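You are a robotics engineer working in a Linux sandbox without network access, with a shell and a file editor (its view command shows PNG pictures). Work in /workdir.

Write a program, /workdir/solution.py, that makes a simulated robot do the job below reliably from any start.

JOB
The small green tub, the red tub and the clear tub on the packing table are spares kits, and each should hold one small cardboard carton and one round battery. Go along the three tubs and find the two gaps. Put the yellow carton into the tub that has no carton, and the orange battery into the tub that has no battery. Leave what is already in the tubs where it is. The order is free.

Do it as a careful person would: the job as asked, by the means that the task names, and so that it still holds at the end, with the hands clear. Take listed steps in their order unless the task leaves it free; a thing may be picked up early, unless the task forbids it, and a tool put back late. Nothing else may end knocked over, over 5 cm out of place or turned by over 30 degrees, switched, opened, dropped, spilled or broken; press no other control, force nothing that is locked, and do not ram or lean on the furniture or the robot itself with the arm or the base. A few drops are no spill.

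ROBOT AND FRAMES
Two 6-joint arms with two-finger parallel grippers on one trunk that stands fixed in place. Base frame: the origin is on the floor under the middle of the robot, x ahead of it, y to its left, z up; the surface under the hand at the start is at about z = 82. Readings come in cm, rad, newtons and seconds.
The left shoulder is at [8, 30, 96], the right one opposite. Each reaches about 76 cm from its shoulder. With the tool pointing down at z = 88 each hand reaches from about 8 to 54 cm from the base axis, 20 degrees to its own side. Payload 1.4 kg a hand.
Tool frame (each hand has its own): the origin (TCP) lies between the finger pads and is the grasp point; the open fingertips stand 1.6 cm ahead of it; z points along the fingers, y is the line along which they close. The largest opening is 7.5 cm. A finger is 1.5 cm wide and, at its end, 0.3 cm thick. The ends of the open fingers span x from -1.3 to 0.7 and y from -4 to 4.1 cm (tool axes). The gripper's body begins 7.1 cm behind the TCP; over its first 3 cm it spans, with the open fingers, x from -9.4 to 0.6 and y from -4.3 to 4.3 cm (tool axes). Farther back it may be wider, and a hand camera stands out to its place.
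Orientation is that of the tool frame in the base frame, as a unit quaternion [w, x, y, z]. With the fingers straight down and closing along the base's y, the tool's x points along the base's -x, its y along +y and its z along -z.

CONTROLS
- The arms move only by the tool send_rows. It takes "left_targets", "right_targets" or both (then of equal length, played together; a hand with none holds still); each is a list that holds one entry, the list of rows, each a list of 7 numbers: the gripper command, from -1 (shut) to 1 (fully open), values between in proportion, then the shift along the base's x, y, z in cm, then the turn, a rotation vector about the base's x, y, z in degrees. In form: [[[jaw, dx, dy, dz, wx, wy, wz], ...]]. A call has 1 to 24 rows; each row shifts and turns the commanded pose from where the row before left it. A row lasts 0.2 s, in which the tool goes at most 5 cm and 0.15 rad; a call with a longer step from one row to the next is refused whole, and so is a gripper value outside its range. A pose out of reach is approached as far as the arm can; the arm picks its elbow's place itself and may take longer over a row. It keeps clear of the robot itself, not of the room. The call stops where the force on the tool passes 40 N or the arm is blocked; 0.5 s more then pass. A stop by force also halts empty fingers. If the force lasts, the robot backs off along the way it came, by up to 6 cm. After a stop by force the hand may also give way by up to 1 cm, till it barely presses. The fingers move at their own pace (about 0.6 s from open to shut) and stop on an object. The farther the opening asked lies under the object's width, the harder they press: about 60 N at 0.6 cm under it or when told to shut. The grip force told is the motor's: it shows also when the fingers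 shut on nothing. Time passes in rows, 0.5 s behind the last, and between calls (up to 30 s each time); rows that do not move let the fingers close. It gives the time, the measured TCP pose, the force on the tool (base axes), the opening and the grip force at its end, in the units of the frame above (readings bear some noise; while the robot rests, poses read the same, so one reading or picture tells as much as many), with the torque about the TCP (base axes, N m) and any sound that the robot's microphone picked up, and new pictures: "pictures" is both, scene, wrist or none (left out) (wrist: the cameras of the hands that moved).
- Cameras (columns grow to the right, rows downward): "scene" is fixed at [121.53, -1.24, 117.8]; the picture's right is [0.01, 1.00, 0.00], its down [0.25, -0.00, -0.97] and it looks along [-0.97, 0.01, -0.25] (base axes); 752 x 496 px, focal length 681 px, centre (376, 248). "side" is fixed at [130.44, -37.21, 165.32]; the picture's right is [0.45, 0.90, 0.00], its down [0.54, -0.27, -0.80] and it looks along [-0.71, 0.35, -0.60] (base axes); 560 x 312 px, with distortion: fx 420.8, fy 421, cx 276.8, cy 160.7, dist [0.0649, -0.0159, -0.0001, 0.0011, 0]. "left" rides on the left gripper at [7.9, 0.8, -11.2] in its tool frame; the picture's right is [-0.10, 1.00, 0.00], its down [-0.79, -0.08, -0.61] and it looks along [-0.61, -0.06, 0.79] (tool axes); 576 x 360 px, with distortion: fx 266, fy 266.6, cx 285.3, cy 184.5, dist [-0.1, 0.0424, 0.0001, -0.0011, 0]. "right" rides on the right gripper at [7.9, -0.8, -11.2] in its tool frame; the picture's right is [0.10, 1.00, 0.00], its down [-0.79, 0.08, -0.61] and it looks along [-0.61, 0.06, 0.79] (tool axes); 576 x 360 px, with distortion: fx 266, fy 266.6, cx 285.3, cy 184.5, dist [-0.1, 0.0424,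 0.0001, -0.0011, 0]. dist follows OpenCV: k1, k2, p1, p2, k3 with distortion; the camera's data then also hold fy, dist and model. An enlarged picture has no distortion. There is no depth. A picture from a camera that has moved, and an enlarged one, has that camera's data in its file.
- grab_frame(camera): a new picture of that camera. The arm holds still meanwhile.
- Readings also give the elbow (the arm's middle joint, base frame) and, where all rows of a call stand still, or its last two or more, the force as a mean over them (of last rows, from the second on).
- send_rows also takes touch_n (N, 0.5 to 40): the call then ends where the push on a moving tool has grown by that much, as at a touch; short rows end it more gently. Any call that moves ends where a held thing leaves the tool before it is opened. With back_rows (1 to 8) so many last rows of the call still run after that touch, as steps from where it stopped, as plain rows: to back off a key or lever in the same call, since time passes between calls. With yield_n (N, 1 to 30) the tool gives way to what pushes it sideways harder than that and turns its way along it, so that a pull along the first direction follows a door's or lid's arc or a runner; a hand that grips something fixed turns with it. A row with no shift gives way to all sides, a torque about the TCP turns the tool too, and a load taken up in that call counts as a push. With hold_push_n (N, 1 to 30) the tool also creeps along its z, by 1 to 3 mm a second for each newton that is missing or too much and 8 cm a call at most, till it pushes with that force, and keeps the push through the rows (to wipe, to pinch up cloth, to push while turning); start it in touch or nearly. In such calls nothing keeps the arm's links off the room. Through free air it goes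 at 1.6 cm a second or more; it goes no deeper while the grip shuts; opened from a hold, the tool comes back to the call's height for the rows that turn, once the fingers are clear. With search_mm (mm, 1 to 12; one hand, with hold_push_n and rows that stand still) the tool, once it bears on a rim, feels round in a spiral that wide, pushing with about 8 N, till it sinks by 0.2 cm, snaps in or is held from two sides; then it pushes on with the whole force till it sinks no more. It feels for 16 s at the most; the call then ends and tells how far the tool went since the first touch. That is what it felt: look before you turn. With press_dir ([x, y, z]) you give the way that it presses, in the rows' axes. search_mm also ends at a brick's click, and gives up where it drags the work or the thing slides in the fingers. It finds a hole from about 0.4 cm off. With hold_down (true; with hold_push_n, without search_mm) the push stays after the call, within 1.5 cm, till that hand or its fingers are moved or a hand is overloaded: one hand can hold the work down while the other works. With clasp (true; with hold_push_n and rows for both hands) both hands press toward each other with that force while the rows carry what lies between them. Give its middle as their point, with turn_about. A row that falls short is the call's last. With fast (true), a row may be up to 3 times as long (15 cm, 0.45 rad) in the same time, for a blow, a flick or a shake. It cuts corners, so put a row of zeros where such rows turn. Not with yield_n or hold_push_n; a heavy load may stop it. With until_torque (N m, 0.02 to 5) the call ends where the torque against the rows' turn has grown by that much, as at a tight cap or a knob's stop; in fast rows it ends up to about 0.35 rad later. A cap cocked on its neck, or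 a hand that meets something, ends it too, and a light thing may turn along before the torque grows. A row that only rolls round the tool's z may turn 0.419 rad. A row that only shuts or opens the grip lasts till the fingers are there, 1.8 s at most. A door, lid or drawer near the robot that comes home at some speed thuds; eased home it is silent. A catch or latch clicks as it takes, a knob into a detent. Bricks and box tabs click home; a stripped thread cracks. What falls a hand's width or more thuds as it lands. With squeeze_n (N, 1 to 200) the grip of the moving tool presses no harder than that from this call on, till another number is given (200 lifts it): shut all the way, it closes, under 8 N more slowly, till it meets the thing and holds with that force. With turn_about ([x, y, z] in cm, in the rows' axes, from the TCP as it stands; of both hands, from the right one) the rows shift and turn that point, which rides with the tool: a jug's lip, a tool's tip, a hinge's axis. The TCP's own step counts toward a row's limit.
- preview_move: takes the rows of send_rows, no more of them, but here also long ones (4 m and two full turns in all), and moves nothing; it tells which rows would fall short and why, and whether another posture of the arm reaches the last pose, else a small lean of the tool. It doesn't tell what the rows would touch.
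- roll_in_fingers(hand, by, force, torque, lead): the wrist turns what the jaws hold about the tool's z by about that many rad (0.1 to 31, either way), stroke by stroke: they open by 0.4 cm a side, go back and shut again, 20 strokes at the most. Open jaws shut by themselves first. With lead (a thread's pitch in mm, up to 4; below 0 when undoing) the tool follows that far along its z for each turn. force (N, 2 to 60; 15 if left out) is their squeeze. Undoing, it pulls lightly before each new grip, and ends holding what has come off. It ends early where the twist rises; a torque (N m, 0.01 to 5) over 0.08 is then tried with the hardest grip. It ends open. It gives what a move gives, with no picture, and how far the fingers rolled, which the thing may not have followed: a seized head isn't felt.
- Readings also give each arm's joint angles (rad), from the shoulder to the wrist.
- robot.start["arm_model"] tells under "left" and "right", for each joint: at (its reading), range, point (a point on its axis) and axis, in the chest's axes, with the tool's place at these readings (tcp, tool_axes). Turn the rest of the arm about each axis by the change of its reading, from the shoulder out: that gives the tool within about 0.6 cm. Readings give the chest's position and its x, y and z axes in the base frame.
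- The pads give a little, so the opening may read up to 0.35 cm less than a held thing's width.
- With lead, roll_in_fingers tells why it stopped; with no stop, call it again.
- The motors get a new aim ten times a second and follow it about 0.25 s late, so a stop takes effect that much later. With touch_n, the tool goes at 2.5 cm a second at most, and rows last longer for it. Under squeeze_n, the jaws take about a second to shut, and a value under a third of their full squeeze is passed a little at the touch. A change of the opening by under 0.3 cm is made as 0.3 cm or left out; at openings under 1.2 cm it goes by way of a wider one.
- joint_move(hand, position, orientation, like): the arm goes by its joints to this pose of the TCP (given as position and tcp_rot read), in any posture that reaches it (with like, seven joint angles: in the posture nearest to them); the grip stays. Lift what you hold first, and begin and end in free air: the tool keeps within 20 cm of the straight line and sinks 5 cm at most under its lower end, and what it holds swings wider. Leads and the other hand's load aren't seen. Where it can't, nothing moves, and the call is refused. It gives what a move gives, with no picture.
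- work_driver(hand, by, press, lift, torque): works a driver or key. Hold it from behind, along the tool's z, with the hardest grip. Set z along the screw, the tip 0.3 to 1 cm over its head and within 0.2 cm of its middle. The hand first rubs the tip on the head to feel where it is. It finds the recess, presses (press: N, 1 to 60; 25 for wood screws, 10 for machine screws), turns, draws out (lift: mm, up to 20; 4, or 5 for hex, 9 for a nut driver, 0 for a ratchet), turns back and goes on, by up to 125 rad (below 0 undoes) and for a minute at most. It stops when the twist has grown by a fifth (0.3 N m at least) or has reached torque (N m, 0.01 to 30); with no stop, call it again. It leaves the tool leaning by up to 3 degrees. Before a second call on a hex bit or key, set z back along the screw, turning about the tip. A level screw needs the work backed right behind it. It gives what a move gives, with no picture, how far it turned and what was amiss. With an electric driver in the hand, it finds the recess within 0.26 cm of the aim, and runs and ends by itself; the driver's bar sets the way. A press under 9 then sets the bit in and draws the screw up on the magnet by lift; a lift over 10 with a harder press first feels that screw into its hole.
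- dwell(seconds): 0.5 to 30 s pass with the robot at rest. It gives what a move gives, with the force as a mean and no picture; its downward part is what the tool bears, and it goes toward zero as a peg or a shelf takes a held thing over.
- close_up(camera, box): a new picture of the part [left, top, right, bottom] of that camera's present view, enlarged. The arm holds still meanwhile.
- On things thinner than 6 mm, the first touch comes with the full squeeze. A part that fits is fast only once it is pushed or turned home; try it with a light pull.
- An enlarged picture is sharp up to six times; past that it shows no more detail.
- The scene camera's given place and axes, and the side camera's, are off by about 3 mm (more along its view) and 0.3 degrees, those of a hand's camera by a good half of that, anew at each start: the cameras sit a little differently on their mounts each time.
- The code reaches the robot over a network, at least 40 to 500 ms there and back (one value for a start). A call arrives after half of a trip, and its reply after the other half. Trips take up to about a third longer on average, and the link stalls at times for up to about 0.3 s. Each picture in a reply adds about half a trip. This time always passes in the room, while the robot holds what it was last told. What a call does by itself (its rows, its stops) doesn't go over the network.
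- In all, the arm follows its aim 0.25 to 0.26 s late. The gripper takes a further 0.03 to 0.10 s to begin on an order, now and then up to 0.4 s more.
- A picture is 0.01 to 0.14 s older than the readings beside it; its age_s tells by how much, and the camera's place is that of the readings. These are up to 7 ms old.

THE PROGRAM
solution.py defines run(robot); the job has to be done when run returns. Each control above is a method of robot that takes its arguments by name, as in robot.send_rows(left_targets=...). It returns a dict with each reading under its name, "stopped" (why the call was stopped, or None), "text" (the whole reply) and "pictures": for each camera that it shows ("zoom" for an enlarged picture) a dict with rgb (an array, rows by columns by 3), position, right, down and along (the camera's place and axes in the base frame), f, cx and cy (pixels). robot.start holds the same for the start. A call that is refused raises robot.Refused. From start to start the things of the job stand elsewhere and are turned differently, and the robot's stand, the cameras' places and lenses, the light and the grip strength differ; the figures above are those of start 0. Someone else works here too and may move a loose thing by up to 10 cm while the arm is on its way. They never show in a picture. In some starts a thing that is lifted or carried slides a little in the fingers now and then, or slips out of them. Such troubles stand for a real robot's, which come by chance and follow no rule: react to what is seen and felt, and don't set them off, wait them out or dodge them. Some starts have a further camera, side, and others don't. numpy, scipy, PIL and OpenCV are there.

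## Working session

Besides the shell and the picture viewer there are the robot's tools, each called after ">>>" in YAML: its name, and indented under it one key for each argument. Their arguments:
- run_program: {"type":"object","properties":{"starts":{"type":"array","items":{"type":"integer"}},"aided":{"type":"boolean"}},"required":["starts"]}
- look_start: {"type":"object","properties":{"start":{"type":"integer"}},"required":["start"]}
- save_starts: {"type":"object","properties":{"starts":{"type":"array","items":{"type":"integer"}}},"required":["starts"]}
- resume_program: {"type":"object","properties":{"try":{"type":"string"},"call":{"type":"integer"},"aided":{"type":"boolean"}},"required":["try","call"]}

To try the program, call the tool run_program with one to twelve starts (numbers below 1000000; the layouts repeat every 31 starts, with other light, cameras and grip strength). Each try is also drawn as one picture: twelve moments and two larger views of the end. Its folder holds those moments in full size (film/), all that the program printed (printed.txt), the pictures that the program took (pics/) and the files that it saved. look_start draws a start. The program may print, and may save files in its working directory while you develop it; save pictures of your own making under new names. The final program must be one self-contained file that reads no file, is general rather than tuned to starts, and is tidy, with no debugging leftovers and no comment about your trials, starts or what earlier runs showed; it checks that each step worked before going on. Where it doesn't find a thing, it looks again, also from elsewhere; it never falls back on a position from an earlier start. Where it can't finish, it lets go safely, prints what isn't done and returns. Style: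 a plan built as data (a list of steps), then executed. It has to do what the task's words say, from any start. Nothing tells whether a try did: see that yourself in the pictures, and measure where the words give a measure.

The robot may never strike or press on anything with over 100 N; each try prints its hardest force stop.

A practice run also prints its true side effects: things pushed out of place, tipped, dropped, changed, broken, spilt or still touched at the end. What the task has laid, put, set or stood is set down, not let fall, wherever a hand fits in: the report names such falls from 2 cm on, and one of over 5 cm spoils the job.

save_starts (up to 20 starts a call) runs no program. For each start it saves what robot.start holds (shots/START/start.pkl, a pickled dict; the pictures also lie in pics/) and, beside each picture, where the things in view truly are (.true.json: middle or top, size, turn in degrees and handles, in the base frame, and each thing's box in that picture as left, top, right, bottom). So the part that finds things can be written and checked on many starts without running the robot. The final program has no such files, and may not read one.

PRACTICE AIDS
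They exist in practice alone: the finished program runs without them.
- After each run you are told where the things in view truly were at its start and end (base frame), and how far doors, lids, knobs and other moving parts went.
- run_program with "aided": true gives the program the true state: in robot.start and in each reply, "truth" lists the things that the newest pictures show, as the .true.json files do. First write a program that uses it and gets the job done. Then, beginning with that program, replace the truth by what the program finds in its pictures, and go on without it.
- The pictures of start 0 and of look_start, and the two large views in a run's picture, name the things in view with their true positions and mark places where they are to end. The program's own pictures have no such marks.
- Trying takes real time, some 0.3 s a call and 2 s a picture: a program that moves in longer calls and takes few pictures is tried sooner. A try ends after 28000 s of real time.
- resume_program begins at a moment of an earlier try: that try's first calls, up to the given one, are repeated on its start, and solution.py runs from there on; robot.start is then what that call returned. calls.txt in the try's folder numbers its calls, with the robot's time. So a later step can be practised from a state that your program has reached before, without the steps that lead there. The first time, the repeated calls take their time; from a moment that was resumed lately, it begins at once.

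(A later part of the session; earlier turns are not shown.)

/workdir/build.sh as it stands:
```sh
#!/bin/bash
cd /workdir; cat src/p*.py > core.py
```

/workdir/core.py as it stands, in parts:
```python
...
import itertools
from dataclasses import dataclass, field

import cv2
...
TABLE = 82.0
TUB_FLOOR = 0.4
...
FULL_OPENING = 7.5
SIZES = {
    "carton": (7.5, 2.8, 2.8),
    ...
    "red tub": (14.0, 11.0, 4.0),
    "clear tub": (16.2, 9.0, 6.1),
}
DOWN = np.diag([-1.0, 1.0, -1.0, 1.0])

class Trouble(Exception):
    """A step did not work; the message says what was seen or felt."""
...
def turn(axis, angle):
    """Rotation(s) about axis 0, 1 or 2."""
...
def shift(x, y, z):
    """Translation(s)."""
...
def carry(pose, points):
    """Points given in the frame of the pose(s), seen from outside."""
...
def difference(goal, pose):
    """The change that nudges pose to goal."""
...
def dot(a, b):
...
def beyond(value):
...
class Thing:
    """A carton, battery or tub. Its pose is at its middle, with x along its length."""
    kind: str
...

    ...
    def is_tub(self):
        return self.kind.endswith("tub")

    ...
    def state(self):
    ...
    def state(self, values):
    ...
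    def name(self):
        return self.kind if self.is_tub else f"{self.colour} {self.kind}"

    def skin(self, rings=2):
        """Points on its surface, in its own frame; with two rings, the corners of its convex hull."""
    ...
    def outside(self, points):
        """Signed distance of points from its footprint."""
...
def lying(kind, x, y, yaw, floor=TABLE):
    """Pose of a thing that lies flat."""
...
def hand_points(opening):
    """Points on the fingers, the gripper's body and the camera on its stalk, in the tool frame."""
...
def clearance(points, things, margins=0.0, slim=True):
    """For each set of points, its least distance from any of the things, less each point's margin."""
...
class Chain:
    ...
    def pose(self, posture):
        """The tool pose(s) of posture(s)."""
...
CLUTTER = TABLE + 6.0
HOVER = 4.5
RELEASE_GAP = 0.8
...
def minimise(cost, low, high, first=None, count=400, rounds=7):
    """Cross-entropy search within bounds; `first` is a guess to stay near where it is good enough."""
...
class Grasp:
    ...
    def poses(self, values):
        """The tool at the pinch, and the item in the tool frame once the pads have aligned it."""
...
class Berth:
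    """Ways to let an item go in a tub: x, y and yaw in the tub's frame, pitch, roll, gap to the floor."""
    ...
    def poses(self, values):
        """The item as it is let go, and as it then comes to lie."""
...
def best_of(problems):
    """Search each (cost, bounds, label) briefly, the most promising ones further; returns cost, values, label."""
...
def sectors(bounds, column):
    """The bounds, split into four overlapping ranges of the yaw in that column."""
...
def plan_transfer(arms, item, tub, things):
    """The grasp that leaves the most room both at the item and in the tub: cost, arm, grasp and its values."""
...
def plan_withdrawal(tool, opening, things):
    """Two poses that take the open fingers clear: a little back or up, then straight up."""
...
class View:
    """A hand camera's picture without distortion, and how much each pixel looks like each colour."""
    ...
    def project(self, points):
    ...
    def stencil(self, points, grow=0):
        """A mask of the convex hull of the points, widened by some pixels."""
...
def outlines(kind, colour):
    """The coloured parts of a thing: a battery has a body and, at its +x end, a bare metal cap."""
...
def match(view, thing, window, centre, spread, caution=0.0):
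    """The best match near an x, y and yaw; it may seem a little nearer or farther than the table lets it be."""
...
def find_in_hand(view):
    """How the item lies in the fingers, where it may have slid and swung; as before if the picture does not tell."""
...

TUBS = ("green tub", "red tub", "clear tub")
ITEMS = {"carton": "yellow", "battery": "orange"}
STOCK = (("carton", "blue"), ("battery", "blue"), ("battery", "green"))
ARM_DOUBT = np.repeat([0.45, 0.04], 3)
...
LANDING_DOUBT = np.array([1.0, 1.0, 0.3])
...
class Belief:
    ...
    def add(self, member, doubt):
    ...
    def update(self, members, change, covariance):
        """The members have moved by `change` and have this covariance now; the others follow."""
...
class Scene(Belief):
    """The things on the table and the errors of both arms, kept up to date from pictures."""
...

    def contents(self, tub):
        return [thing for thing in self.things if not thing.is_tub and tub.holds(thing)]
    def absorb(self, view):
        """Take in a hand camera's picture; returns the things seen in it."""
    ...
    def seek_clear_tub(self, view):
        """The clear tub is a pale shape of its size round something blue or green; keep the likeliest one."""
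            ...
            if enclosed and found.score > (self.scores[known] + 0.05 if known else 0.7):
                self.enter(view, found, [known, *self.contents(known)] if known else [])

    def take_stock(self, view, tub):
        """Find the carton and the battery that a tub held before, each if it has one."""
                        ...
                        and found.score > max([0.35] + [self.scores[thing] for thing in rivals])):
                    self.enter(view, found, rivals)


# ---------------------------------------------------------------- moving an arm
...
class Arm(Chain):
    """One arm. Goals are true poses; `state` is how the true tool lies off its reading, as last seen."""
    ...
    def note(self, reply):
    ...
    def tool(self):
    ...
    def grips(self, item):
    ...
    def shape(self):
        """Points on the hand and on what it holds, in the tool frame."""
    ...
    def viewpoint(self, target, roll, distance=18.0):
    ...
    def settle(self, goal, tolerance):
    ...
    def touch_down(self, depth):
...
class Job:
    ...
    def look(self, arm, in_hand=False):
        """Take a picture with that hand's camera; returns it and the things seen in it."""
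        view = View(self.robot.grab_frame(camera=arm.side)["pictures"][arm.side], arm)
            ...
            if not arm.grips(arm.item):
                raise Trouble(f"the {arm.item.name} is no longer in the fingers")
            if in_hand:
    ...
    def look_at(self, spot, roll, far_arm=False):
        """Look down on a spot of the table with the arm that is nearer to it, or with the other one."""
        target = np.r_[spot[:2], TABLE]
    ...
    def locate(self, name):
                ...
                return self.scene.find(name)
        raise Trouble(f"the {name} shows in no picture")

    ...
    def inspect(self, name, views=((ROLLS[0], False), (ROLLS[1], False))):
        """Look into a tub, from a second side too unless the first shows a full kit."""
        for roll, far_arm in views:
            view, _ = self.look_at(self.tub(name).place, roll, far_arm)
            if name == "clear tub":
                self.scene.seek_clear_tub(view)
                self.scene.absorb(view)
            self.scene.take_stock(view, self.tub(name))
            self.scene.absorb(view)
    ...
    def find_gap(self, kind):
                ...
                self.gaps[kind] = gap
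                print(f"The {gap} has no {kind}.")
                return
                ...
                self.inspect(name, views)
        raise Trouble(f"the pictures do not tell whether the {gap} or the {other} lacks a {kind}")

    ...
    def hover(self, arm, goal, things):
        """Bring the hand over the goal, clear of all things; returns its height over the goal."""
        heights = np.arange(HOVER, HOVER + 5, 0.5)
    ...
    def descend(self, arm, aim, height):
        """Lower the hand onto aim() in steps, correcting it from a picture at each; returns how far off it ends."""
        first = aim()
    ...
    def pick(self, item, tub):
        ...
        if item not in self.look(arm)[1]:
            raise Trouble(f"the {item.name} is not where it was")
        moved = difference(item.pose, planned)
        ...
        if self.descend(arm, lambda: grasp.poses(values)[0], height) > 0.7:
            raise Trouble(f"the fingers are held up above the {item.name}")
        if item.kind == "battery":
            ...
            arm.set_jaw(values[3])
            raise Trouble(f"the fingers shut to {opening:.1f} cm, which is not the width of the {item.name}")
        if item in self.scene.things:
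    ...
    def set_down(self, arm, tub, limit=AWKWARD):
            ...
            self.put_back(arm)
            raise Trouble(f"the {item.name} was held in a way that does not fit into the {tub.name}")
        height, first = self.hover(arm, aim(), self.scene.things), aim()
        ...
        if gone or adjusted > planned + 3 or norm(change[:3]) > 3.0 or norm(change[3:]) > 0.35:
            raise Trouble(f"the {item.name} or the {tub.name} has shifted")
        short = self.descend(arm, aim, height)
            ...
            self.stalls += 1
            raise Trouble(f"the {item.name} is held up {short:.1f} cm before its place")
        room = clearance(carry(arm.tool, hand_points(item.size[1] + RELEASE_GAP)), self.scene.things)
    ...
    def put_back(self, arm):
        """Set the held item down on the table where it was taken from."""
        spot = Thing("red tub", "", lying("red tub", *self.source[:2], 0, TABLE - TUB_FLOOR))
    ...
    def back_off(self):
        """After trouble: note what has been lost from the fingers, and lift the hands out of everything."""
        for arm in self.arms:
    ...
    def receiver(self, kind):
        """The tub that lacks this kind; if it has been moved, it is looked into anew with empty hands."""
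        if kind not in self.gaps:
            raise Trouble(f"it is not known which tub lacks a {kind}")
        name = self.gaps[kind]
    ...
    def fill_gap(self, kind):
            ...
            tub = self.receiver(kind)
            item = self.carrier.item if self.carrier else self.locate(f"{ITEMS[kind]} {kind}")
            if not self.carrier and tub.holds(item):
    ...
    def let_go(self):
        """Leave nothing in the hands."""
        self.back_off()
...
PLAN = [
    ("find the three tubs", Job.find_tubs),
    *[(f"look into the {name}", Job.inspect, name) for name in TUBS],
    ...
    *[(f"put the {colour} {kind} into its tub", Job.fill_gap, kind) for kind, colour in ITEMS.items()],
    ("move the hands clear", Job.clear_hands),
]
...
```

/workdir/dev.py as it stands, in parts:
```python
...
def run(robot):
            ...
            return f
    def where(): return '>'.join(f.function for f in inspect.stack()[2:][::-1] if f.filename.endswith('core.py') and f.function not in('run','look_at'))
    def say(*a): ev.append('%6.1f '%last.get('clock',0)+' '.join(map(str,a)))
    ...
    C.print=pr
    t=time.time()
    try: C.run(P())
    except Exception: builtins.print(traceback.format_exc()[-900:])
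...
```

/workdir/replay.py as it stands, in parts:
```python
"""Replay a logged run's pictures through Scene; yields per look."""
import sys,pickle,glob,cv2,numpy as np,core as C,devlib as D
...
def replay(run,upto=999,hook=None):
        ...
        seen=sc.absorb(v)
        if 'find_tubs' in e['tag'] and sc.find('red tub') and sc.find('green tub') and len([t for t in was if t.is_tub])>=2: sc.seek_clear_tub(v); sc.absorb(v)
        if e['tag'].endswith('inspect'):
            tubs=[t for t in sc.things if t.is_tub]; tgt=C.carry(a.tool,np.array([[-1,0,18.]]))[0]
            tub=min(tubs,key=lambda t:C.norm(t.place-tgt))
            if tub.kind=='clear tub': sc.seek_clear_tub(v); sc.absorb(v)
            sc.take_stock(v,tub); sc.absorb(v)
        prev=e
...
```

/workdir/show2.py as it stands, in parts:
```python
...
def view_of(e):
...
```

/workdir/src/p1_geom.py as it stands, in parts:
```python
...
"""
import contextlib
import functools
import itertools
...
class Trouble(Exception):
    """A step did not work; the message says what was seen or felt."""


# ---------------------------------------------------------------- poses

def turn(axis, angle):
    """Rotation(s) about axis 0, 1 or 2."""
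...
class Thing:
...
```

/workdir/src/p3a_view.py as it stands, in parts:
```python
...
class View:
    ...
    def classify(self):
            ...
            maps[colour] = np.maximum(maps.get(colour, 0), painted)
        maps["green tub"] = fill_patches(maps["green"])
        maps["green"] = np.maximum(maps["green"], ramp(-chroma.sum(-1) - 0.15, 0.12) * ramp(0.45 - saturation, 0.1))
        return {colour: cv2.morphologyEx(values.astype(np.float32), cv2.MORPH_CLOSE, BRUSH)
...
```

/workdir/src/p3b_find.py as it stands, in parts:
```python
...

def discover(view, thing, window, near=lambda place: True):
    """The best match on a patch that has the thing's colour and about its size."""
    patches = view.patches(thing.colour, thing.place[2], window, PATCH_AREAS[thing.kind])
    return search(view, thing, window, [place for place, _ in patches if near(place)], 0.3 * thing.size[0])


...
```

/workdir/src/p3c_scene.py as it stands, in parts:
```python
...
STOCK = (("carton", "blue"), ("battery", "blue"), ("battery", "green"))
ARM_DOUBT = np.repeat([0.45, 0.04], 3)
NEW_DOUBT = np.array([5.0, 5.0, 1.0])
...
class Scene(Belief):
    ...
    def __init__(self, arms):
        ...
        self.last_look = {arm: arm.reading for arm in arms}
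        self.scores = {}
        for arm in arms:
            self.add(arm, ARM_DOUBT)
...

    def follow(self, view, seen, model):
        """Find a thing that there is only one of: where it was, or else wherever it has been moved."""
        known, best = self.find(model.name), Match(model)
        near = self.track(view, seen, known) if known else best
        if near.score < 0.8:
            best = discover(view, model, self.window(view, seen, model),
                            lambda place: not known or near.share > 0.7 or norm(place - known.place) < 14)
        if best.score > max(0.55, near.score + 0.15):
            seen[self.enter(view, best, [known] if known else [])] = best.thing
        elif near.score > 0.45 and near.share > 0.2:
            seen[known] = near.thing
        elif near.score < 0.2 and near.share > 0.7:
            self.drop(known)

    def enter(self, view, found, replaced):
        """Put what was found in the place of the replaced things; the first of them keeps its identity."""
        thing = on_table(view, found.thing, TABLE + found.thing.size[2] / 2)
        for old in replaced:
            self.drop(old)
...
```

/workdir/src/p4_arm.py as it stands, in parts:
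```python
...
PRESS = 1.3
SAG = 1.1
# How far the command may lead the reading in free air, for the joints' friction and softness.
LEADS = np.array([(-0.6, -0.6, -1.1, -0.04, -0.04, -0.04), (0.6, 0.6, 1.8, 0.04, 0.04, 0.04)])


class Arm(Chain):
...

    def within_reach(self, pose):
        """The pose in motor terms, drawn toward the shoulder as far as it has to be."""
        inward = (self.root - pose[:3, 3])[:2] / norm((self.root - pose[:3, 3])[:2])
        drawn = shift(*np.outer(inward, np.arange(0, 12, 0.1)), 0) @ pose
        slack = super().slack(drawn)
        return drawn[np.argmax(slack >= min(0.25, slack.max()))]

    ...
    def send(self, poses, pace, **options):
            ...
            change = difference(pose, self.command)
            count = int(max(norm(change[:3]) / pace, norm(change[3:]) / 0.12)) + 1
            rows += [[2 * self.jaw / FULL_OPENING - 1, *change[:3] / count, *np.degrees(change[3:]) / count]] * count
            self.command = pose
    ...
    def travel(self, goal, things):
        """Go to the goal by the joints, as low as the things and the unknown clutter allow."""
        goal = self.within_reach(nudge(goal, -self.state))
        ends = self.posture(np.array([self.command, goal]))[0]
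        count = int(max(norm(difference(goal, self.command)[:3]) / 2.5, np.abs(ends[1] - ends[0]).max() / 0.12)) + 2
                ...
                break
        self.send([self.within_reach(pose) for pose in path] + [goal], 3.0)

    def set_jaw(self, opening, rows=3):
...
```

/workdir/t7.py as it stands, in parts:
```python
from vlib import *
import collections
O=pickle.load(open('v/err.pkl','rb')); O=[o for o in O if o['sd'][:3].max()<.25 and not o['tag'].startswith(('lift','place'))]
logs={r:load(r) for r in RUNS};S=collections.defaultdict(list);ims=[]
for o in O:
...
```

View /workdir/v/a.png

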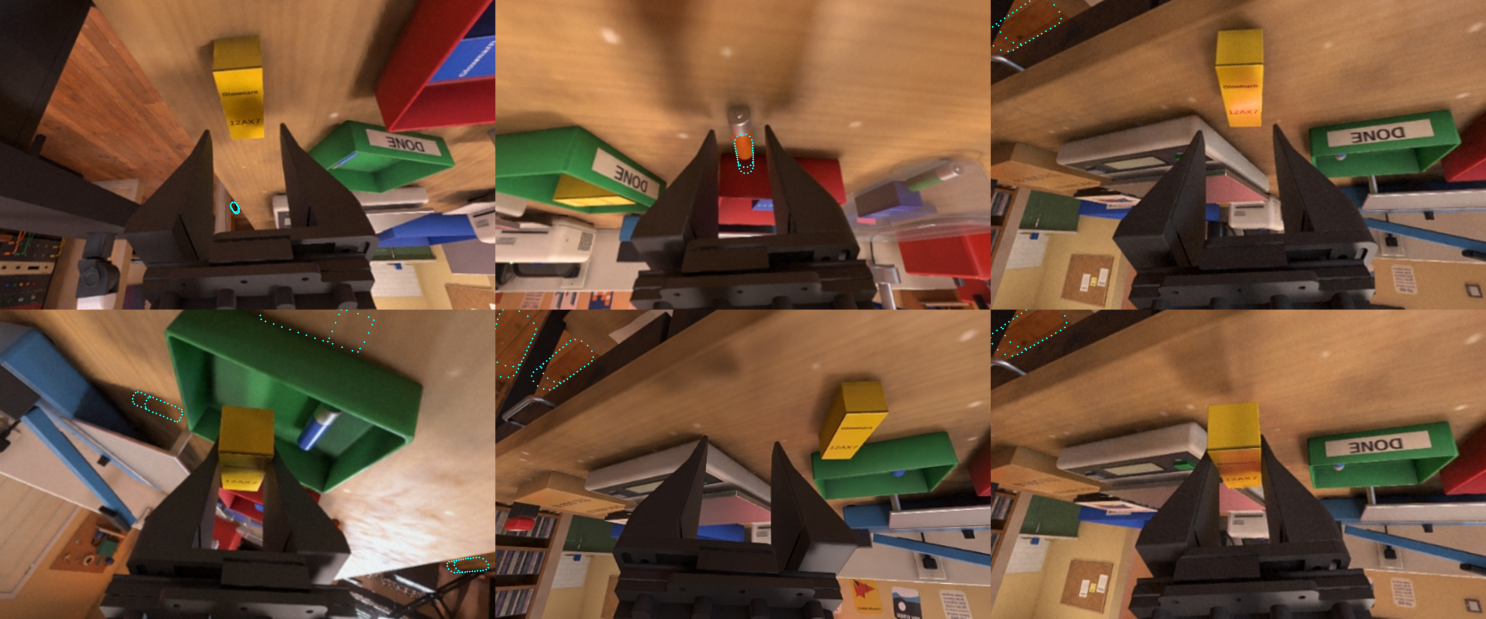

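```bash
cd /workdir; python - <<'EOF'
import re
def sub(fn,a,b):
    s=open(fn).read(); assert s.count(a)==1,(fn,a,s.count(a)); open(fn,'w').write(s.replace(a,b))
# geometry
sub('src/p1_geom.py','''    """A step did not work; the message says what was seen or felt."""
''','''    """A step did not work; the message says what was seen or felt."""


class DeadEnd(Trouble):
    """Trouble that another try would not mend."""
''')
# view
sub('src/p3a_view.py','''        maps["green tub"] = fill_patches(maps["green"])
''','''        maps["red"] = cv2.morphologyEx(maps["red"], cv2.MORPH_OPEN, BRUSH, iterations=2)
        maps["green tub"] = fill_patches(maps["green"])
''')
sub('src/p3b_find.py','''def discover(view, thing, window, near=lambda place: True):
    """The best match on a patch that has the thing's colour and about its size."""
    patches = view.patches(thing.colour, thing.place[2], window, PATCH_AREAS[thing.kind])
    return search(view, thing, window, [place for place, _ in patches if near(place)], 0.3 * thing.size[0])
''','''def discover(view, thing, window):
    """The best match on a patch that has the thing's colour and about its size."""
    patches = view.patches(thing.colour, thing.place[2], window, PATCH_AREAS[thing.kind])
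    return search(view, thing, window, [place for place, _ in patches], 0.3 * thing.size[0])
''')
sub('src/p3c_scene.py','ARM_DOUBT = np.repeat([0.45, 0.04], 3)','ARM_DOUBT = np.array([0.45, 0.45, 0.65, 0.04, 0.04, 0.04])')
s=open('src/p3c_scene.py').read()
a=s.index('    def follow('); b=s.index('    def enter(')
s=s[:a]+'''    def follow(self, view, seen, model):
        """Find a thing that there is only one of: where it was, or else wherever it has been moved."""
        known = self.find(model.name)
        near = self.track(view, seen, known) if known else Match(model)
        in_view = near.share > (0.3 if model.is_tub else 0.7)
        # While its old place is out of view, only a match nearly as good as the best so far means that it has moved.
        rival = max(near.score, self.scores[known] - 0.25 if known and not in_view else 0.4)
        doubtful = rival < (0.95 if model.kind == "battery" else 0.8)
        best = discover(view, model, self.window(view, seen, model)) if doubtful else near
        if best.score > rival + 0.15:
            seen[self.enter(view, best, [known] if known else [])] = best.thing
        elif near.score > 0.45 and near.share > 0.2:
            seen[known] = near.thing
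            self.scores[known] = max(self.scores[known], near.score)
        elif near.score < 0.25 and in_view:
            self.drop(known)

'''+s[b:]
open('src/p3c_scene.py','w').write(s)
sub('src/p3c_scene.py','''        self.scores = {}
''','''        self.scores = collections.defaultdict(float)
''')
sub('src/p1_geom.py','import contextlib\n','import collections\nimport contextlib\n')
# arm
sub('src/p4_arm.py','''    def within_reach(self, pose):
        """The pose in motor terms, drawn toward the shoulder as far as it has to be."""
''','''    def within_reach(self, pose, margin=0.25):
        """The pose in motor terms, drawn toward the shoulder as far as it has to be to leave that much slack."""
''')
sub('src/p4_arm.py','slack >= min(0.25, slack.max())','slack >= min(margin, slack.max())')
sub('src/p4_arm.py','''        goal = self.within_reach(nudge(goal, -self.state))
''','''        goal = self.within_reach(nudge(goal, -self.state), TRAVEL_SLACK)
''')
sub('src/p4_arm.py','''        self.send([self.within_reach(pose) for pose in path] + [goal], 3.0)
''','''        self.send([self.within_reach(pose, TRAVEL_SLACK) for pose in path] + [goal], 3.0)
''')
sub('src/p4_arm.py','''SAG = 1.1
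''','''SAG = 1.1
# Near full stretch the joints' friction reads as a large force, so quick moves keep this many cm short of it.
TRAVEL_SLACK = 1.2
''')
sub('src/p4_arm.py','''            count = int(max(norm(change[:3]) / pace, norm(change[3:]) / 0.12)) + 1
''','''            swing = np.ptp(self.posture(np.array([pose, self.command]))[0][:, :3], axis=0).max()
            count = int(max(norm(change[:3]) / pace, norm(change[3:]) / 0.12, swing / 0.1)) + 1
''')
EOF
grep -n "scores" src/*.py; python - <<'EOF'
import pickle,glob
n=m=0
for r in sorted(glob.glob('/workdir/runs/01[01]*/log2.pkl')):
    for e in pickle.load(open(r,'rb')):
        if e['tag'].endswith('set_down'):
            n+=1; m+=('green tub' if e['item']=='carton' else 'red tub') in e.get('seen',[])
print(n,m)
EOF
```

```text
src/p3b_find.py:60:    scores, shares = [], []
src/p3b_find.py:68:        scores.append(agreed / (0.9 * shown.sum(-1) + 0.1 * length.sum(-1) + 5))
src/p3b_find.py:70:    return scores[0] + 0.3 * sum(scores[1:]), shares[0]
src/p3c_scene.py:58:        self.scores = collections.defaultdict(float)
src/p3c_scene.py:127:        rival = max(near.score, self.scores[known] - 0.25 if known and not in_view else 0.4)
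src/p3c_scene.py:134:            self.scores[known] = max(self.scores[known], near.score)
src/p3c_scene.py:146:        self.scores[thing] = found.score
src/p3c_scene.py:185:            if enclosed and found.score > (self.scores[known] + 0.05 if known else 0.7):
src/p3c_scene.py:202:                        and found.score > max([0.35] + [self.scores[thing] for thing in rivals])):
src/p5_job.py:77:        return max((self.scene.scores[thing] for thing in stock if thing.kind == kind), default=0.0)
46 46
```

```bash
cd /workdir; python - <<'EOF'
def sub(fn,a,b):
    s=open(fn).read(); assert s.count(a)==1,(fn,a,s.count(a)); open(fn,'w').write(s.replace(a,b))
sub('src/p3c_scene.py','''        in_view = near.share > (0.3 if model.is_tub else 0.7)
        # While its old place is out of view, only a match nearly as good as the best so far means that it has moved.
        rival = max(near.score, self.scores[known] - 0.25 if known and not in_view else 0.4)
''','''        hidden = beyond(1 - near.share / (0.3 if model.is_tub else 0.7))
        # While its old place is hidden, only a match nearly as good as the best so far means that it has moved.
        rival = max(0.4, near.score, hidden * self.scores[known] - 0.25)
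''')
sub('src/p3c_scene.py','elif near.score < 0.25 and in_view:','elif near.score < 0.25 and not hidden:')
EOF
cat > src/p5_job.py <<'EOF'
# ---------------------------------------------------------------- the job

SURVEY = ((56, 16), (56, -6), (48, 6), (62, 26), (64, 4), (46, 28), (46, -18), (36, 12), (36, -10), (52, 40), (60, -24))
ROLLS = (1.6, -1.6, 0.0)
AWKWARD = 45.0


class Job:
    """The actions of the job; each checks its result and raises Trouble where it has not worked."""

    def __init__(self, robot):
        self.robot = robot
        self.arms = [Arm(robot, side) for side in ("left", "right")]
        self.scene = Scene(self.arms)
        self.gaps, self.last_place, self.inspected = {}, {}, {}
        self.source, self.stalls = None, 0

    @property
    def carrier(self):
        return next((arm for arm in self.arms if arm.item), None)

    def besides(self, item):
        return [thing for thing in self.scene.things if thing is not item]

    def tub(self, name):
        return self.scene.find(name) or self.locate(name)

    def park(self, arm):
        place = shift(30, 36 * np.sign(arm.root[1]), 96)
        if norm(place[:3, 3] - arm.tool[:3, 3]) > 4:
            arm.travel(place @ DOWN, self.scene.things)

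    def make_way(self, arm):
        self.park(next(other for other in self.arms if other is not arm))

    def look(self, arm, in_hand=False):
        """Take a picture with that hand's camera; returns it and the things seen in it."""
        view = View(self.robot.grab_frame(camera=arm.side)["pictures"][arm.side], arm)
        if arm.item:
            if not arm.grips(arm.item):
                raise Trouble(f"the {arm.item.name} is no longer in the fingers")
            if in_hand:
                arm.held = find_in_hand(view)
            view.open *= 1 - view.stencil(carry(arm.tool @ arm.held, arm.item.skin()), 8)
        seen = self.scene.absorb(view)
        self.last_place.update({thing.name: thing.place.copy() for thing in seen})
        return view, seen

    def look_at(self, spot, roll, far_arm=False):
        """Look down on a spot of the table with the arm that is nearer to it, or with the other one."""
        target = np.r_[spot[:2], TABLE]
        arm = sorted(self.arms, key=lambda arm: norm(target - arm.root))[far_arm]
        self.make_way(arm)
        arm.jaw = 0.0
        arm.travel(arm.viewpoint(target, roll * np.sign(arm.root[1])), self.scene.things)
        return self.look(arm)

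    def locate(self, name):
        """See the thing afresh: where it last was, else in the tubs, else anywhere; a faint match counts last."""
        self.scene.scores.pop(self.scene.find(name), None)
        for least, survey_roll in ((0.7, ROLLS[2]), (0.0, ROLLS[0])):
            last = [(self.last_place[name], roll) for roll in ROLLS] if name in self.last_place else []
            tubs = [(thing.place, ROLLS[0]) for thing in self.scene.things if thing.is_tub and last]
            for spot, roll in last + tubs + [(spot, survey_roll) for spot in SURVEY]:
                view, seen = self.look_at(spot, roll)
                if name == "clear tub":
                    seen = self.scene.seek_clear_tub(view)
                thing = self.scene.find(name)
                if thing in seen and self.scene.scores[thing] > least:
                    return thing
        raise DeadEnd(f"the {name} shows in no picture")

    # ------------------------------------------------------------ finding the gaps

    def find_tubs(self):
        for name in ("red tub", "green tub", "clear tub"):
            self.tub(name)

    def has(self, name, kind):
        """How clearly that tub showed a thing of this kind in it: 0 if it did not, a half if it was not looked into."""
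        if name not in self.inspected:
            return 0.5
        stock = [thing for thing in self.scene.contents(self.inspected[name]) if thing.colour != ITEMS[thing.kind]]
        return max((self.scene.scores[thing] for thing in stock if thing.kind == kind), default=0.0)

    def inspect(self, name, views=((ROLLS[0], False), (ROLLS[1], False))):
        """Look into a tub, from a second side too unless the first shows a full kit."""
        for roll, far_arm in views:
            view, seen = self.look_at(self.tub(name).place, roll, far_arm)
            if name == "clear tub":
                self.scene.seek_clear_tub(view)
            elif self.scene.find(name) not in seen:
                raise Trouble(f"the {name} is not where it was")
            self.scene.take_stock(view, self.tub(name))
            self.inspected[name] = replace(self.tub(name))
            if min(self.has(name, kind) for kind in ITEMS) > 0.6:
                break

    def find_gap(self, kind):
        for views in ([(ROLLS[2], False)], [(roll, True) for roll in ROLLS[:2]], None):
            gap, other, _ = sorted(TUBS, key=lambda name: self.has(name, kind))
            if self.has(other, kind) > self.has(gap, kind) + 0.3 and gap in self.inspected:
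                self.gaps[kind] = gap
                print(f"The {gap} has no {kind}.")
                return
            for name in (gap, other) if views else ():
                self.inspect(name, views)
        raise DeadEnd(f"the pictures do not tell whether the {gap} or the {other} lacks a {kind}")

    # ------------------------------------------------------------ filling a gap

    def hover(self, arm, goal, things):
        """Bring the hand over the goal, clear of all things; returns its height over the goal."""
        heights = np.arange(HOVER, HOVER + 5, 0.5)
        room = clearance(carry(shift(0, 0, heights) @ goal, arm.shape()), things, slim=False)
        height = heights[np.argmax(np.minimum(room, 1.5))]
        self.make_way(arm)
        arm.travel(shift(0, 0, height + 1) @ goal, self.scene.things)
        arm.settle(shift(0, 0, height) @ goal, 0.5)
        return height

    def descend(self, arm, target, aim, height):
        """Lower the hand onto aim() in steps, correcting it from a picture at each; returns how far off it ends."""
        first = aim()
        for level in np.linspace(height, 0, int(height / 1.6) + 2)[1:]:
            drift = difference(aim(), first)
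            if self.scene.lost(target) or norm(drift[:3]) > 2.5 or norm(drift[3:]) > 0.3:
                raise Trouble(f"the {target.name} is not where it was")
            arm.settle(shift(0, 0, height) @ aim(), 0.15)
            miss, height = arm.settle(shift(0, 0, level) @ aim(), 0.2 if level else 0.15), level
            if miss > 0.9:
                break
            if level:
                self.look(arm)
        return miss + height

    def pick(self, item, tub):
        _, arm, grasp, values = plan_transfer(self.arms, item, tub, self.besides(item))
        arm.jaw, planned = values[3], item.pose
        height = self.hover(arm, grasp.poses(values)[0], self.besides(item))
        _, seen = self.look(arm)
        moved = difference(item.pose, planned)
        if item not in seen or norm(moved[:3]) > 2.0 or norm(moved[3:]) > 0.25:
            raise Trouble(f"the {item.name} is not where it was")
        if self.descend(arm, item, lambda: grasp.poses(values)[0], height) > 0.7:
            raise Trouble(f"the fingers are held up above the {item.name}")
        if item.kind == "battery":
            arm.touch_down(1.2)
            arm.set_jaw(item.size[1] + 0.5)
            arm.touch_down(0.5)
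        arm.set_jaw(0, 6)
        if not arm.grips(item):
            opening = arm.opening
            arm.set_jaw(values[3])
            raise Trouble(f"the fingers shut to {opening:.1f} cm, which is not the width of the {item.name}")
        self.scene.drop(item)
        arm.item, arm.held = item, grasp.poses(values)[1]
        self.source, self.stalls = item.place.copy(), 0
        arm.rise([shift(0, 0, height) @ arm.tool], 1.5)
        self.look(arm, in_hand=True)

    def set_down(self, arm, tub, limit=AWKWARD):
        item, berth = arm.item, Berth(arm.item, tub)

        def cost(values):
            return berth.cost(values, arm.held, arm, self.scene.things)

        def aim():
            return berth.poses(values)[0] @ np.linalg.inv(arm.held)

        planned, values, _ = best_of([(cost, part, None) for part in sectors(berth.bounds, 2)])
        if planned > limit:
            self.put_back(arm)
            raise Trouble(f"the {item.name} was held in a way that does not fit into the {tub.name}")
        height, first = self.hover(arm, aim(), self.scene.things), aim()
        self.look(arm, in_hand=True)
        values, adjusted = minimise(cost, *berth.bounds, values)
        change = difference(aim(), first)
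        if adjusted > planned + 3 or norm(change[:3]) > 3.0 or norm(change[3:]) > 0.35:
            raise Trouble(f"the {item.name} or the {tub.name} has shifted")
        short = self.descend(arm, tub, aim, height)
        if short > (1.9 if self.stalls else 1.0):
            self.stalls += 1
            raise Trouble(f"the {item.name} is held up {short:.1f} cm before its place")
        room = clearance(carry(arm.tool, hand_points(item.size[1] + RELEASE_GAP)), self.scene.things)
        arm.touch_down(min(values[5] + 1.2, room + 0.3))
        arm.set_jaw(item.size[1] + RELEASE_GAP, 4)
        arm.item, item.pose = None, berth.poses(values)[1]
        self.scene.add(item, LANDING_DOUBT)
        self.last_place[item.name] = item.place.copy()
        arm.rise(plan_withdrawal(arm.tool, arm.jaw, self.scene.things), 0.8)

    def put_back(self, arm):
        """Set the held item down on the table where it was taken from."""
        self.set_down(arm, Thing("spot", "", lying("spot", *self.source[:2], 0, TABLE - TUB_FLOOR)), np.inf)

    def back_off(self):
        """After trouble: note what has been lost from the fingers, and lift the hands out of everything."""
        for arm in self.arms:
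            arm.note(self.robot.dwell(seconds=0.5))
            if arm.item and not arm.grips(arm.item):
                self.last_place[arm.item.name], arm.item = arm.tool[:3, 3], None
            rise = CLUTTER + 0.5 - carry(arm.tool, arm.shape())[:, 2].min()
            if rise > 0.5:
                arm.rise([shift(0, 0, rise) @ arm.tool], 1.2)

    def receiver(self, kind):
        """The tub that lacks this kind; if it has been moved, it is looked into anew with empty hands."""
        if kind not in self.gaps:
            raise DeadEnd(f"it is not known which tub lacks a {kind}")
        name = self.gaps[kind]
        tub, was = self.scene.find(name), self.inspected[name]
        if not tub or was.outside(carry(tub.pose, tub.skin())).max() > 2.5:
            self.let_go()
            for thing in self.scene.contents(was):
                self.scene.drop(thing)
            self.inspect(name)
        return self.tub(name)

    def is_filled(self, kind):
        """Whether a new picture shows the item lying in its tub, all of it within the walls."""
        item = self.locate(f"{ITEMS[kind]} {kind}")
        return self.receiver(kind).outside(carry(item.pose, item.skin())).max() < 0.8

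    def fill_gap(self, kind):
        """Carry the item to its tub, unless it lies there already."""
        tub = self.receiver(kind)
        if not self.carrier:
            if self.is_filled(kind):
                return
            tub, item = self.receiver(kind), self.scene.find(f"{ITEMS[kind]} {kind}")
            if not item:
                raise Trouble(f"the {kind} is not where it was")
            self.pick(item, tub)
        self.set_down(self.carrier, tub)
        if not self.is_filled(kind):
            raise Trouble(f"the {kind} has not come to lie in the {tub.name}")

    def let_go(self):
        """Leave nothing in the hands."""
        self.back_off()
        if self.carrier:
            self.put_back(self.carrier)

    def clear_hands(self):
        self.let_go()
        for arm in self.arms:
            self.park(arm)


@dataclass
class Step:
    title: str
    action: Callable
    arguments: tuple = ()
    tries: int = 3


PLAN = [
    Step("find the three tubs", Job.find_tubs),
    Step("look into the green tub", Job.inspect, ("green tub",)),
    Step("look into the red tub", Job.inspect, ("red tub",)),
    Step("look into the clear tub", Job.inspect, ("clear tub",)),
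    Step("find the tub that has no carton", Job.find_gap, ("carton",)),
    Step("find the tub that has no battery", Job.find_gap, ("battery",)),
    Step("put the yellow carton into its tub", Job.fill_gap, ("carton",), tries=10),
    Step("put the orange battery into its tub", Job.fill_gap, ("battery",), tries=10),
    Step("see that the yellow carton is still in its tub", Job.fill_gap, ("carton",)),
    Step("move the hands clear", Job.clear_hands),
]


def carry_out(job, step):
    """Try the step until it has worked; returns whether it has."""
    for attempt in range(step.tries):
        try:
            if attempt:
                job.back_off()
            step.action(job, *step.arguments)
            return True
        except Trouble as trouble:
            print(f"Trouble: {trouble}")
            if isinstance(trouble, DeadEnd):
                break
    return False


def run(robot):
    job = Job(robot)
    for step in PLAN:
        done = carry_out(job, step)
        print(f"{'Done' if done else 'NOT DONE'}: {step.title}")
        if not done:
            carry_out(job, Step("let go safely", Job.let_go))
EOF
python - <<'EOF'
def sub(fn,a,b):
    s=open(fn).read(); assert s.count(a)==1,(fn,a,s.count(a)); open(fn,'w').write(s.replace(a,b))
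import os; os.chdir('/workdir')
sub('src/p1_geom.py','import contextlib\n','')
sub('src/p1_geom.py','from dataclasses import dataclass, field\n','from collections.abc import Callable\nfrom dataclasses import dataclass, replace\n')
sub('src/p1_geom.py','''    "clear tub": (16.2, 9.0, 6.1),
''','''    "clear tub": (16.2, 9.0, 6.1),
    "spot": (12.0, 12.0, 1.0),
''')
sub('src/p1_geom.py','"""A carton, battery or tub. Its pose','"""A carton, a battery, a tub or a spot on the table. Its pose')
sub('src/p1_geom.py','''return self.kind if self.is_tub else f"{self.colour} {self.kind}"''','''return f"{self.colour} {self.kind}" if self.kind in ITEMS else self.kind''')
sub('src/p1_geom.py','''SIZES = {''','''TUBS = ("green tub", "red tub", "clear tub")
ITEMS = {"carton": "yellow", "battery": "orange"}
SIZES = {''')
sub('src/p3c_scene.py','''TUBS = ("green tub", "red tub", "clear tub")
ITEMS = {"carton": "yellow", "battery": "orange"}
''','')
sub('src/p1_geom.py','return self.kind.endswith("tub")','return self.kind in TUBS')
sub('src/p3c_scene.py','''    def contents(self, tub):''','''    def lost(self, thing):
        return thing.kind != "spot" and thing not in self.things

    def contents(self, tub):''')
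sub('src/p3c_scene.py','''                self.enter(view, found, [known, *self.contents(known)] if known else [])
''','''                self.enter(view, found, [known, *self.contents(known)] if known else [])
        return self.absorb(view)
''')
sub('src/p3c_scene.py','''                    self.enter(view, found, rivals)
''','''                    self.enter(view, found, rivals)
        self.absorb(view)
''')
sub('replay.py',"sc.seek_clear_tub(v); sc.absorb(v)\n        if e","sc.seek_clear_tub(v)\n        if e")
sub('replay.py',"sc.seek_clear_tub(v); sc.absorb(v)","sc.seek_clear_tub(v)")
sub('replay.py',"sc.take_stock(v,tub); sc.absorb(v)","sc.take_stock(v,tub)")
sub('dev.py',"not in('run','look_at')","not in('run','look_at','carry_out','is_filled')")
EOF
./build.sh; python -m pyflakes core.py 2>&1 | head; (python t20.py 011 > /tmp/new011.txt 2>&1 &) ; python t20.py 010 > /tmp/new010.txt 2>&1; sleep 150; cat /tmp/new01*.txt
```

```text
python3.13: No module named pyflakes
010_start14 LOST18
010_start17 rel21:[-0.69 -0.2   1.3 ] rel22:[-0.48 -0.05  1.34] rel23:[-0.55 -0.16  1.22] b38:[ 0.14 -1.14]
010_start20
010_start22
010_start23
010_start25
010_start30
010_start6
66 rms [0.31 0.21 0.56] median 0.3251262435534954
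011_start33
011_start34
011_start35
011_start38
011_start39
011_start40
011_start41 rel12:[ 0.39 -1.28  0.38]
011_start42
011_start43
011_start44
011_start46 b0:[ 0.23 -1.65] b1:[ 0.23 -1.69] b17:[ 0.53 -1.44] LOST18 rel25:[0.9  0.32 1.25] rel26:[0.83 0.46 1.66] rel27:[0.63 0.23 1.29] rel28:[0.8  0.4  1.09] rel29:[0.81 0.25 1.03] b33:[1.5  0.65]
011_start47
88 rms [0.36 0.37 0.4 ] median 0.3980608882895148
```

```bash
cd /workdir; cat > t25.py <<'EOF'
import sys,pickle,cv2,numpy as np,core as C
from show2 import view_of
from vlib import overlay
ims=[]
for spec in sys.argv[1:]:
    r,i=spec.split(':'); e=pickle.load(open('runs/'+r+'/log2.pkl','rb'))[int(i)]; v=view_of(e)
    T=[C.Thing(*t[:3]) for t in e['things']]; b=[t for t in T if t.colour=='orange'][0]; w=v.window(b,T)
    out=[]
    for f in (0,1):
        m=C.Thing('battery','orange',b.pose@C.shift(-1.5*f,0,0)@C.turn(2,np.pi*f)); out.append(C.match(v,m,w,m.state,np.array([.7,.7,.15])))
    d=C.discover(v,b,w); print(spec,[(round(o.score,2),o.thing.state.round(1)) for o in out+[d]])
    c=v.project(b.place[None])[0].astype(int); x,y=np.clip(c,45,(530,314))
    crop=lambda im,k:cv2.resize(im[k*(y-45):k*(y+45),k*(x-45):k*(x+45)],(270,270),interpolation=cv2.INTER_CUBIC)
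    ims.append(np.vstack([crop(v.rgb.astype(np.uint8),1),crop((np.dstack([v.maps['orange'],v.maps['clear'],.5*(1-w)])*255).astype(np.uint8),1)]))
cv2.imwrite('v/a.png',np.hstack(ims)[...,::-1])
EOF
python t25.py 011_start46:0 011_start46:16 011_start46:17 011_start46:33 010_start17:38
```

```text
011_start46:0 [(0.95, array([56. , 17.4, -1.2])), (1.05, array([55.1, 19.1,  1.9])), (1.05, array([55.2, 19. ,  1.9]))]
011_start46:16 [(1.1, array([54.9, 19.5,  1.9])), (0.92, array([55.6, 17.4, -1.2])), (1.1, array([54.9, 19.5,  1.9]))]
011_start46:17 [(0.97, array([54.3, 20.5,  2. ])), (0.82, array([55.1, 17.7, -1.3])), (1.04, array([54.3, 20.4,  1.9]))]
011_start46:33 [(0.97, array([69.1, 10.5, -2.9])), (0.78, array([70.7, 10.8,  0.2])), (0.96, array([69.1, 10.5, -2.9]))]
010_start17:38 [(0.84, array([73.9,  7.9, -1.6])), (0.8, array([74. ,  9.8,  1.4])), (0.81, array([73.8,  8. , -1.6]))]
```

View /workdir/v/a.png

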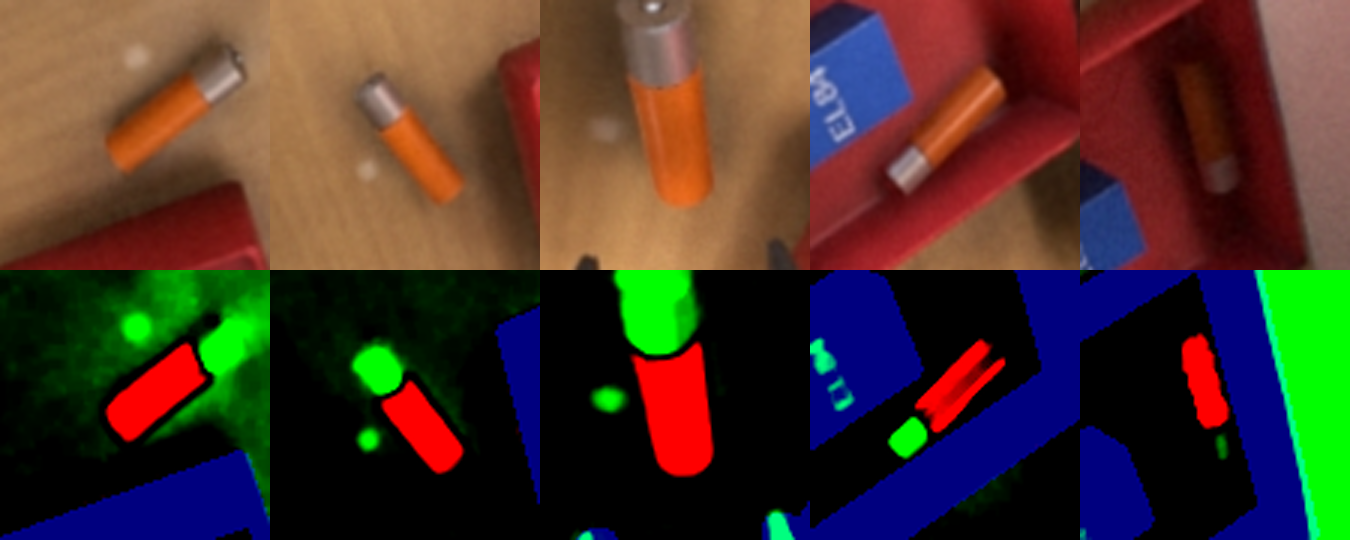

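```bash
cd /workdir; python - <<'EOF'
def sub(fn,a,b):
    s=open(fn).read(); assert s.count(a)==1,(fn,a,s.count(a)); open(fn,'w').write(s.replace(a,b))
sub('src/p3c_scene.py','''        doubtful = rival < (0.95 if model.kind == "battery" else 0.8)
        best = discover(view, model, self.window(view, seen, model)) if doubtful else near
        if best.score > rival + 0.15:
''','''        battery = model.kind == "battery"
        best = discover(view, model, self.window(view, seen, model)) if battery or rival < 0.8 else near
        # Only its cap tells which way round a battery lies, so a smaller gain is enough to turn it round.
        turned = battery and near.score > 0.6 and dot(best.thing.pose[:3, 0], near.thing.pose[:3, 0]) < -0.9
        if best.score > rival + (0.07 if turned else 0.15):
''')
sub('src/p5_job.py','''            view, seen = self.look_at(self.tub(name).place, roll, far_arm)
            if name == "clear tub":
                self.scene.seek_clear_tub(view)
            elif self.scene.find(name) not in seen:
''','''            view, _ = self.look_at(self.tub(name).place, roll, far_arm)
            if name == "clear tub":
                self.scene.seek_clear_tub(view)
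            if not self.scene.find(name):
''')
sub('src/p5_job.py','''        """Whether a new picture shows the item lying in its tub, all of it within the walls."""
        item = self.locate(f"{ITEMS[kind]} {kind}")
        return self.receiver(kind).outside(carry(item.pose, item.skin())).max() < 0.8
''','''        """Whether a new picture shows the item in its tub, with none of its coloured part over the rim."""
        item = self.locate(f"{ITEMS[kind]} {kind}")
        coloured = carry(item.pose, outlines(kind, item.colour)[0].points)
        return self.receiver(kind).outside(coloured).max() < 0.8
''')
sub('dev.py','''    t=time.time()
''','''    if FAKE: fake(say)
    t=time.time()
''')
s=open('dev.py').read()
s+='''
FAKE=False
def fake(say):
    sd=C.Job.set_down; n={'carton':0,'battery':0}
    def set_down(j,arm,tub,limit=C.AWKWARD):
        k=arm.item.kind
        if tub.kind!='spot':
            n[k]+=1
            if n[k]==1 and k=='battery': say('FAKE awkward'); limit=-1
            if n[k]==1 and k=='carton':
                d=np.array([-4.,-4.,0.3]); say('FAKE tub moved')
                M=C.shift(*tub.place)@C.shift(d[0],d[1],0)@C.turn(2,d[2])@C.shift(*-tub.place)
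                for t in [tub,*j.scene.contents(tub)]: t.pose=M@t.pose
                j.inspected[tub.name]=C.replace(tub)
        return sd(j,arm,tub,limit)
    C.Job.set_down=set_down
    pb=C.Job.put_back
    def put_back(j,arm):
        it=arm.item; pb(j,arm)
        if it.kind=='battery': say('FAKE lost'); j.scene.drop(it); j.last_place[it.name]=np.array([50.,-45,83])
    C.Job.put_back=put_back
'''
open('dev.py','w').write(s)
EOF
./build.sh; sed 's/^FAKE=False/FAKE=True/' dev.py > solution.py; python -c "import core"
```

```text
(no output)
```

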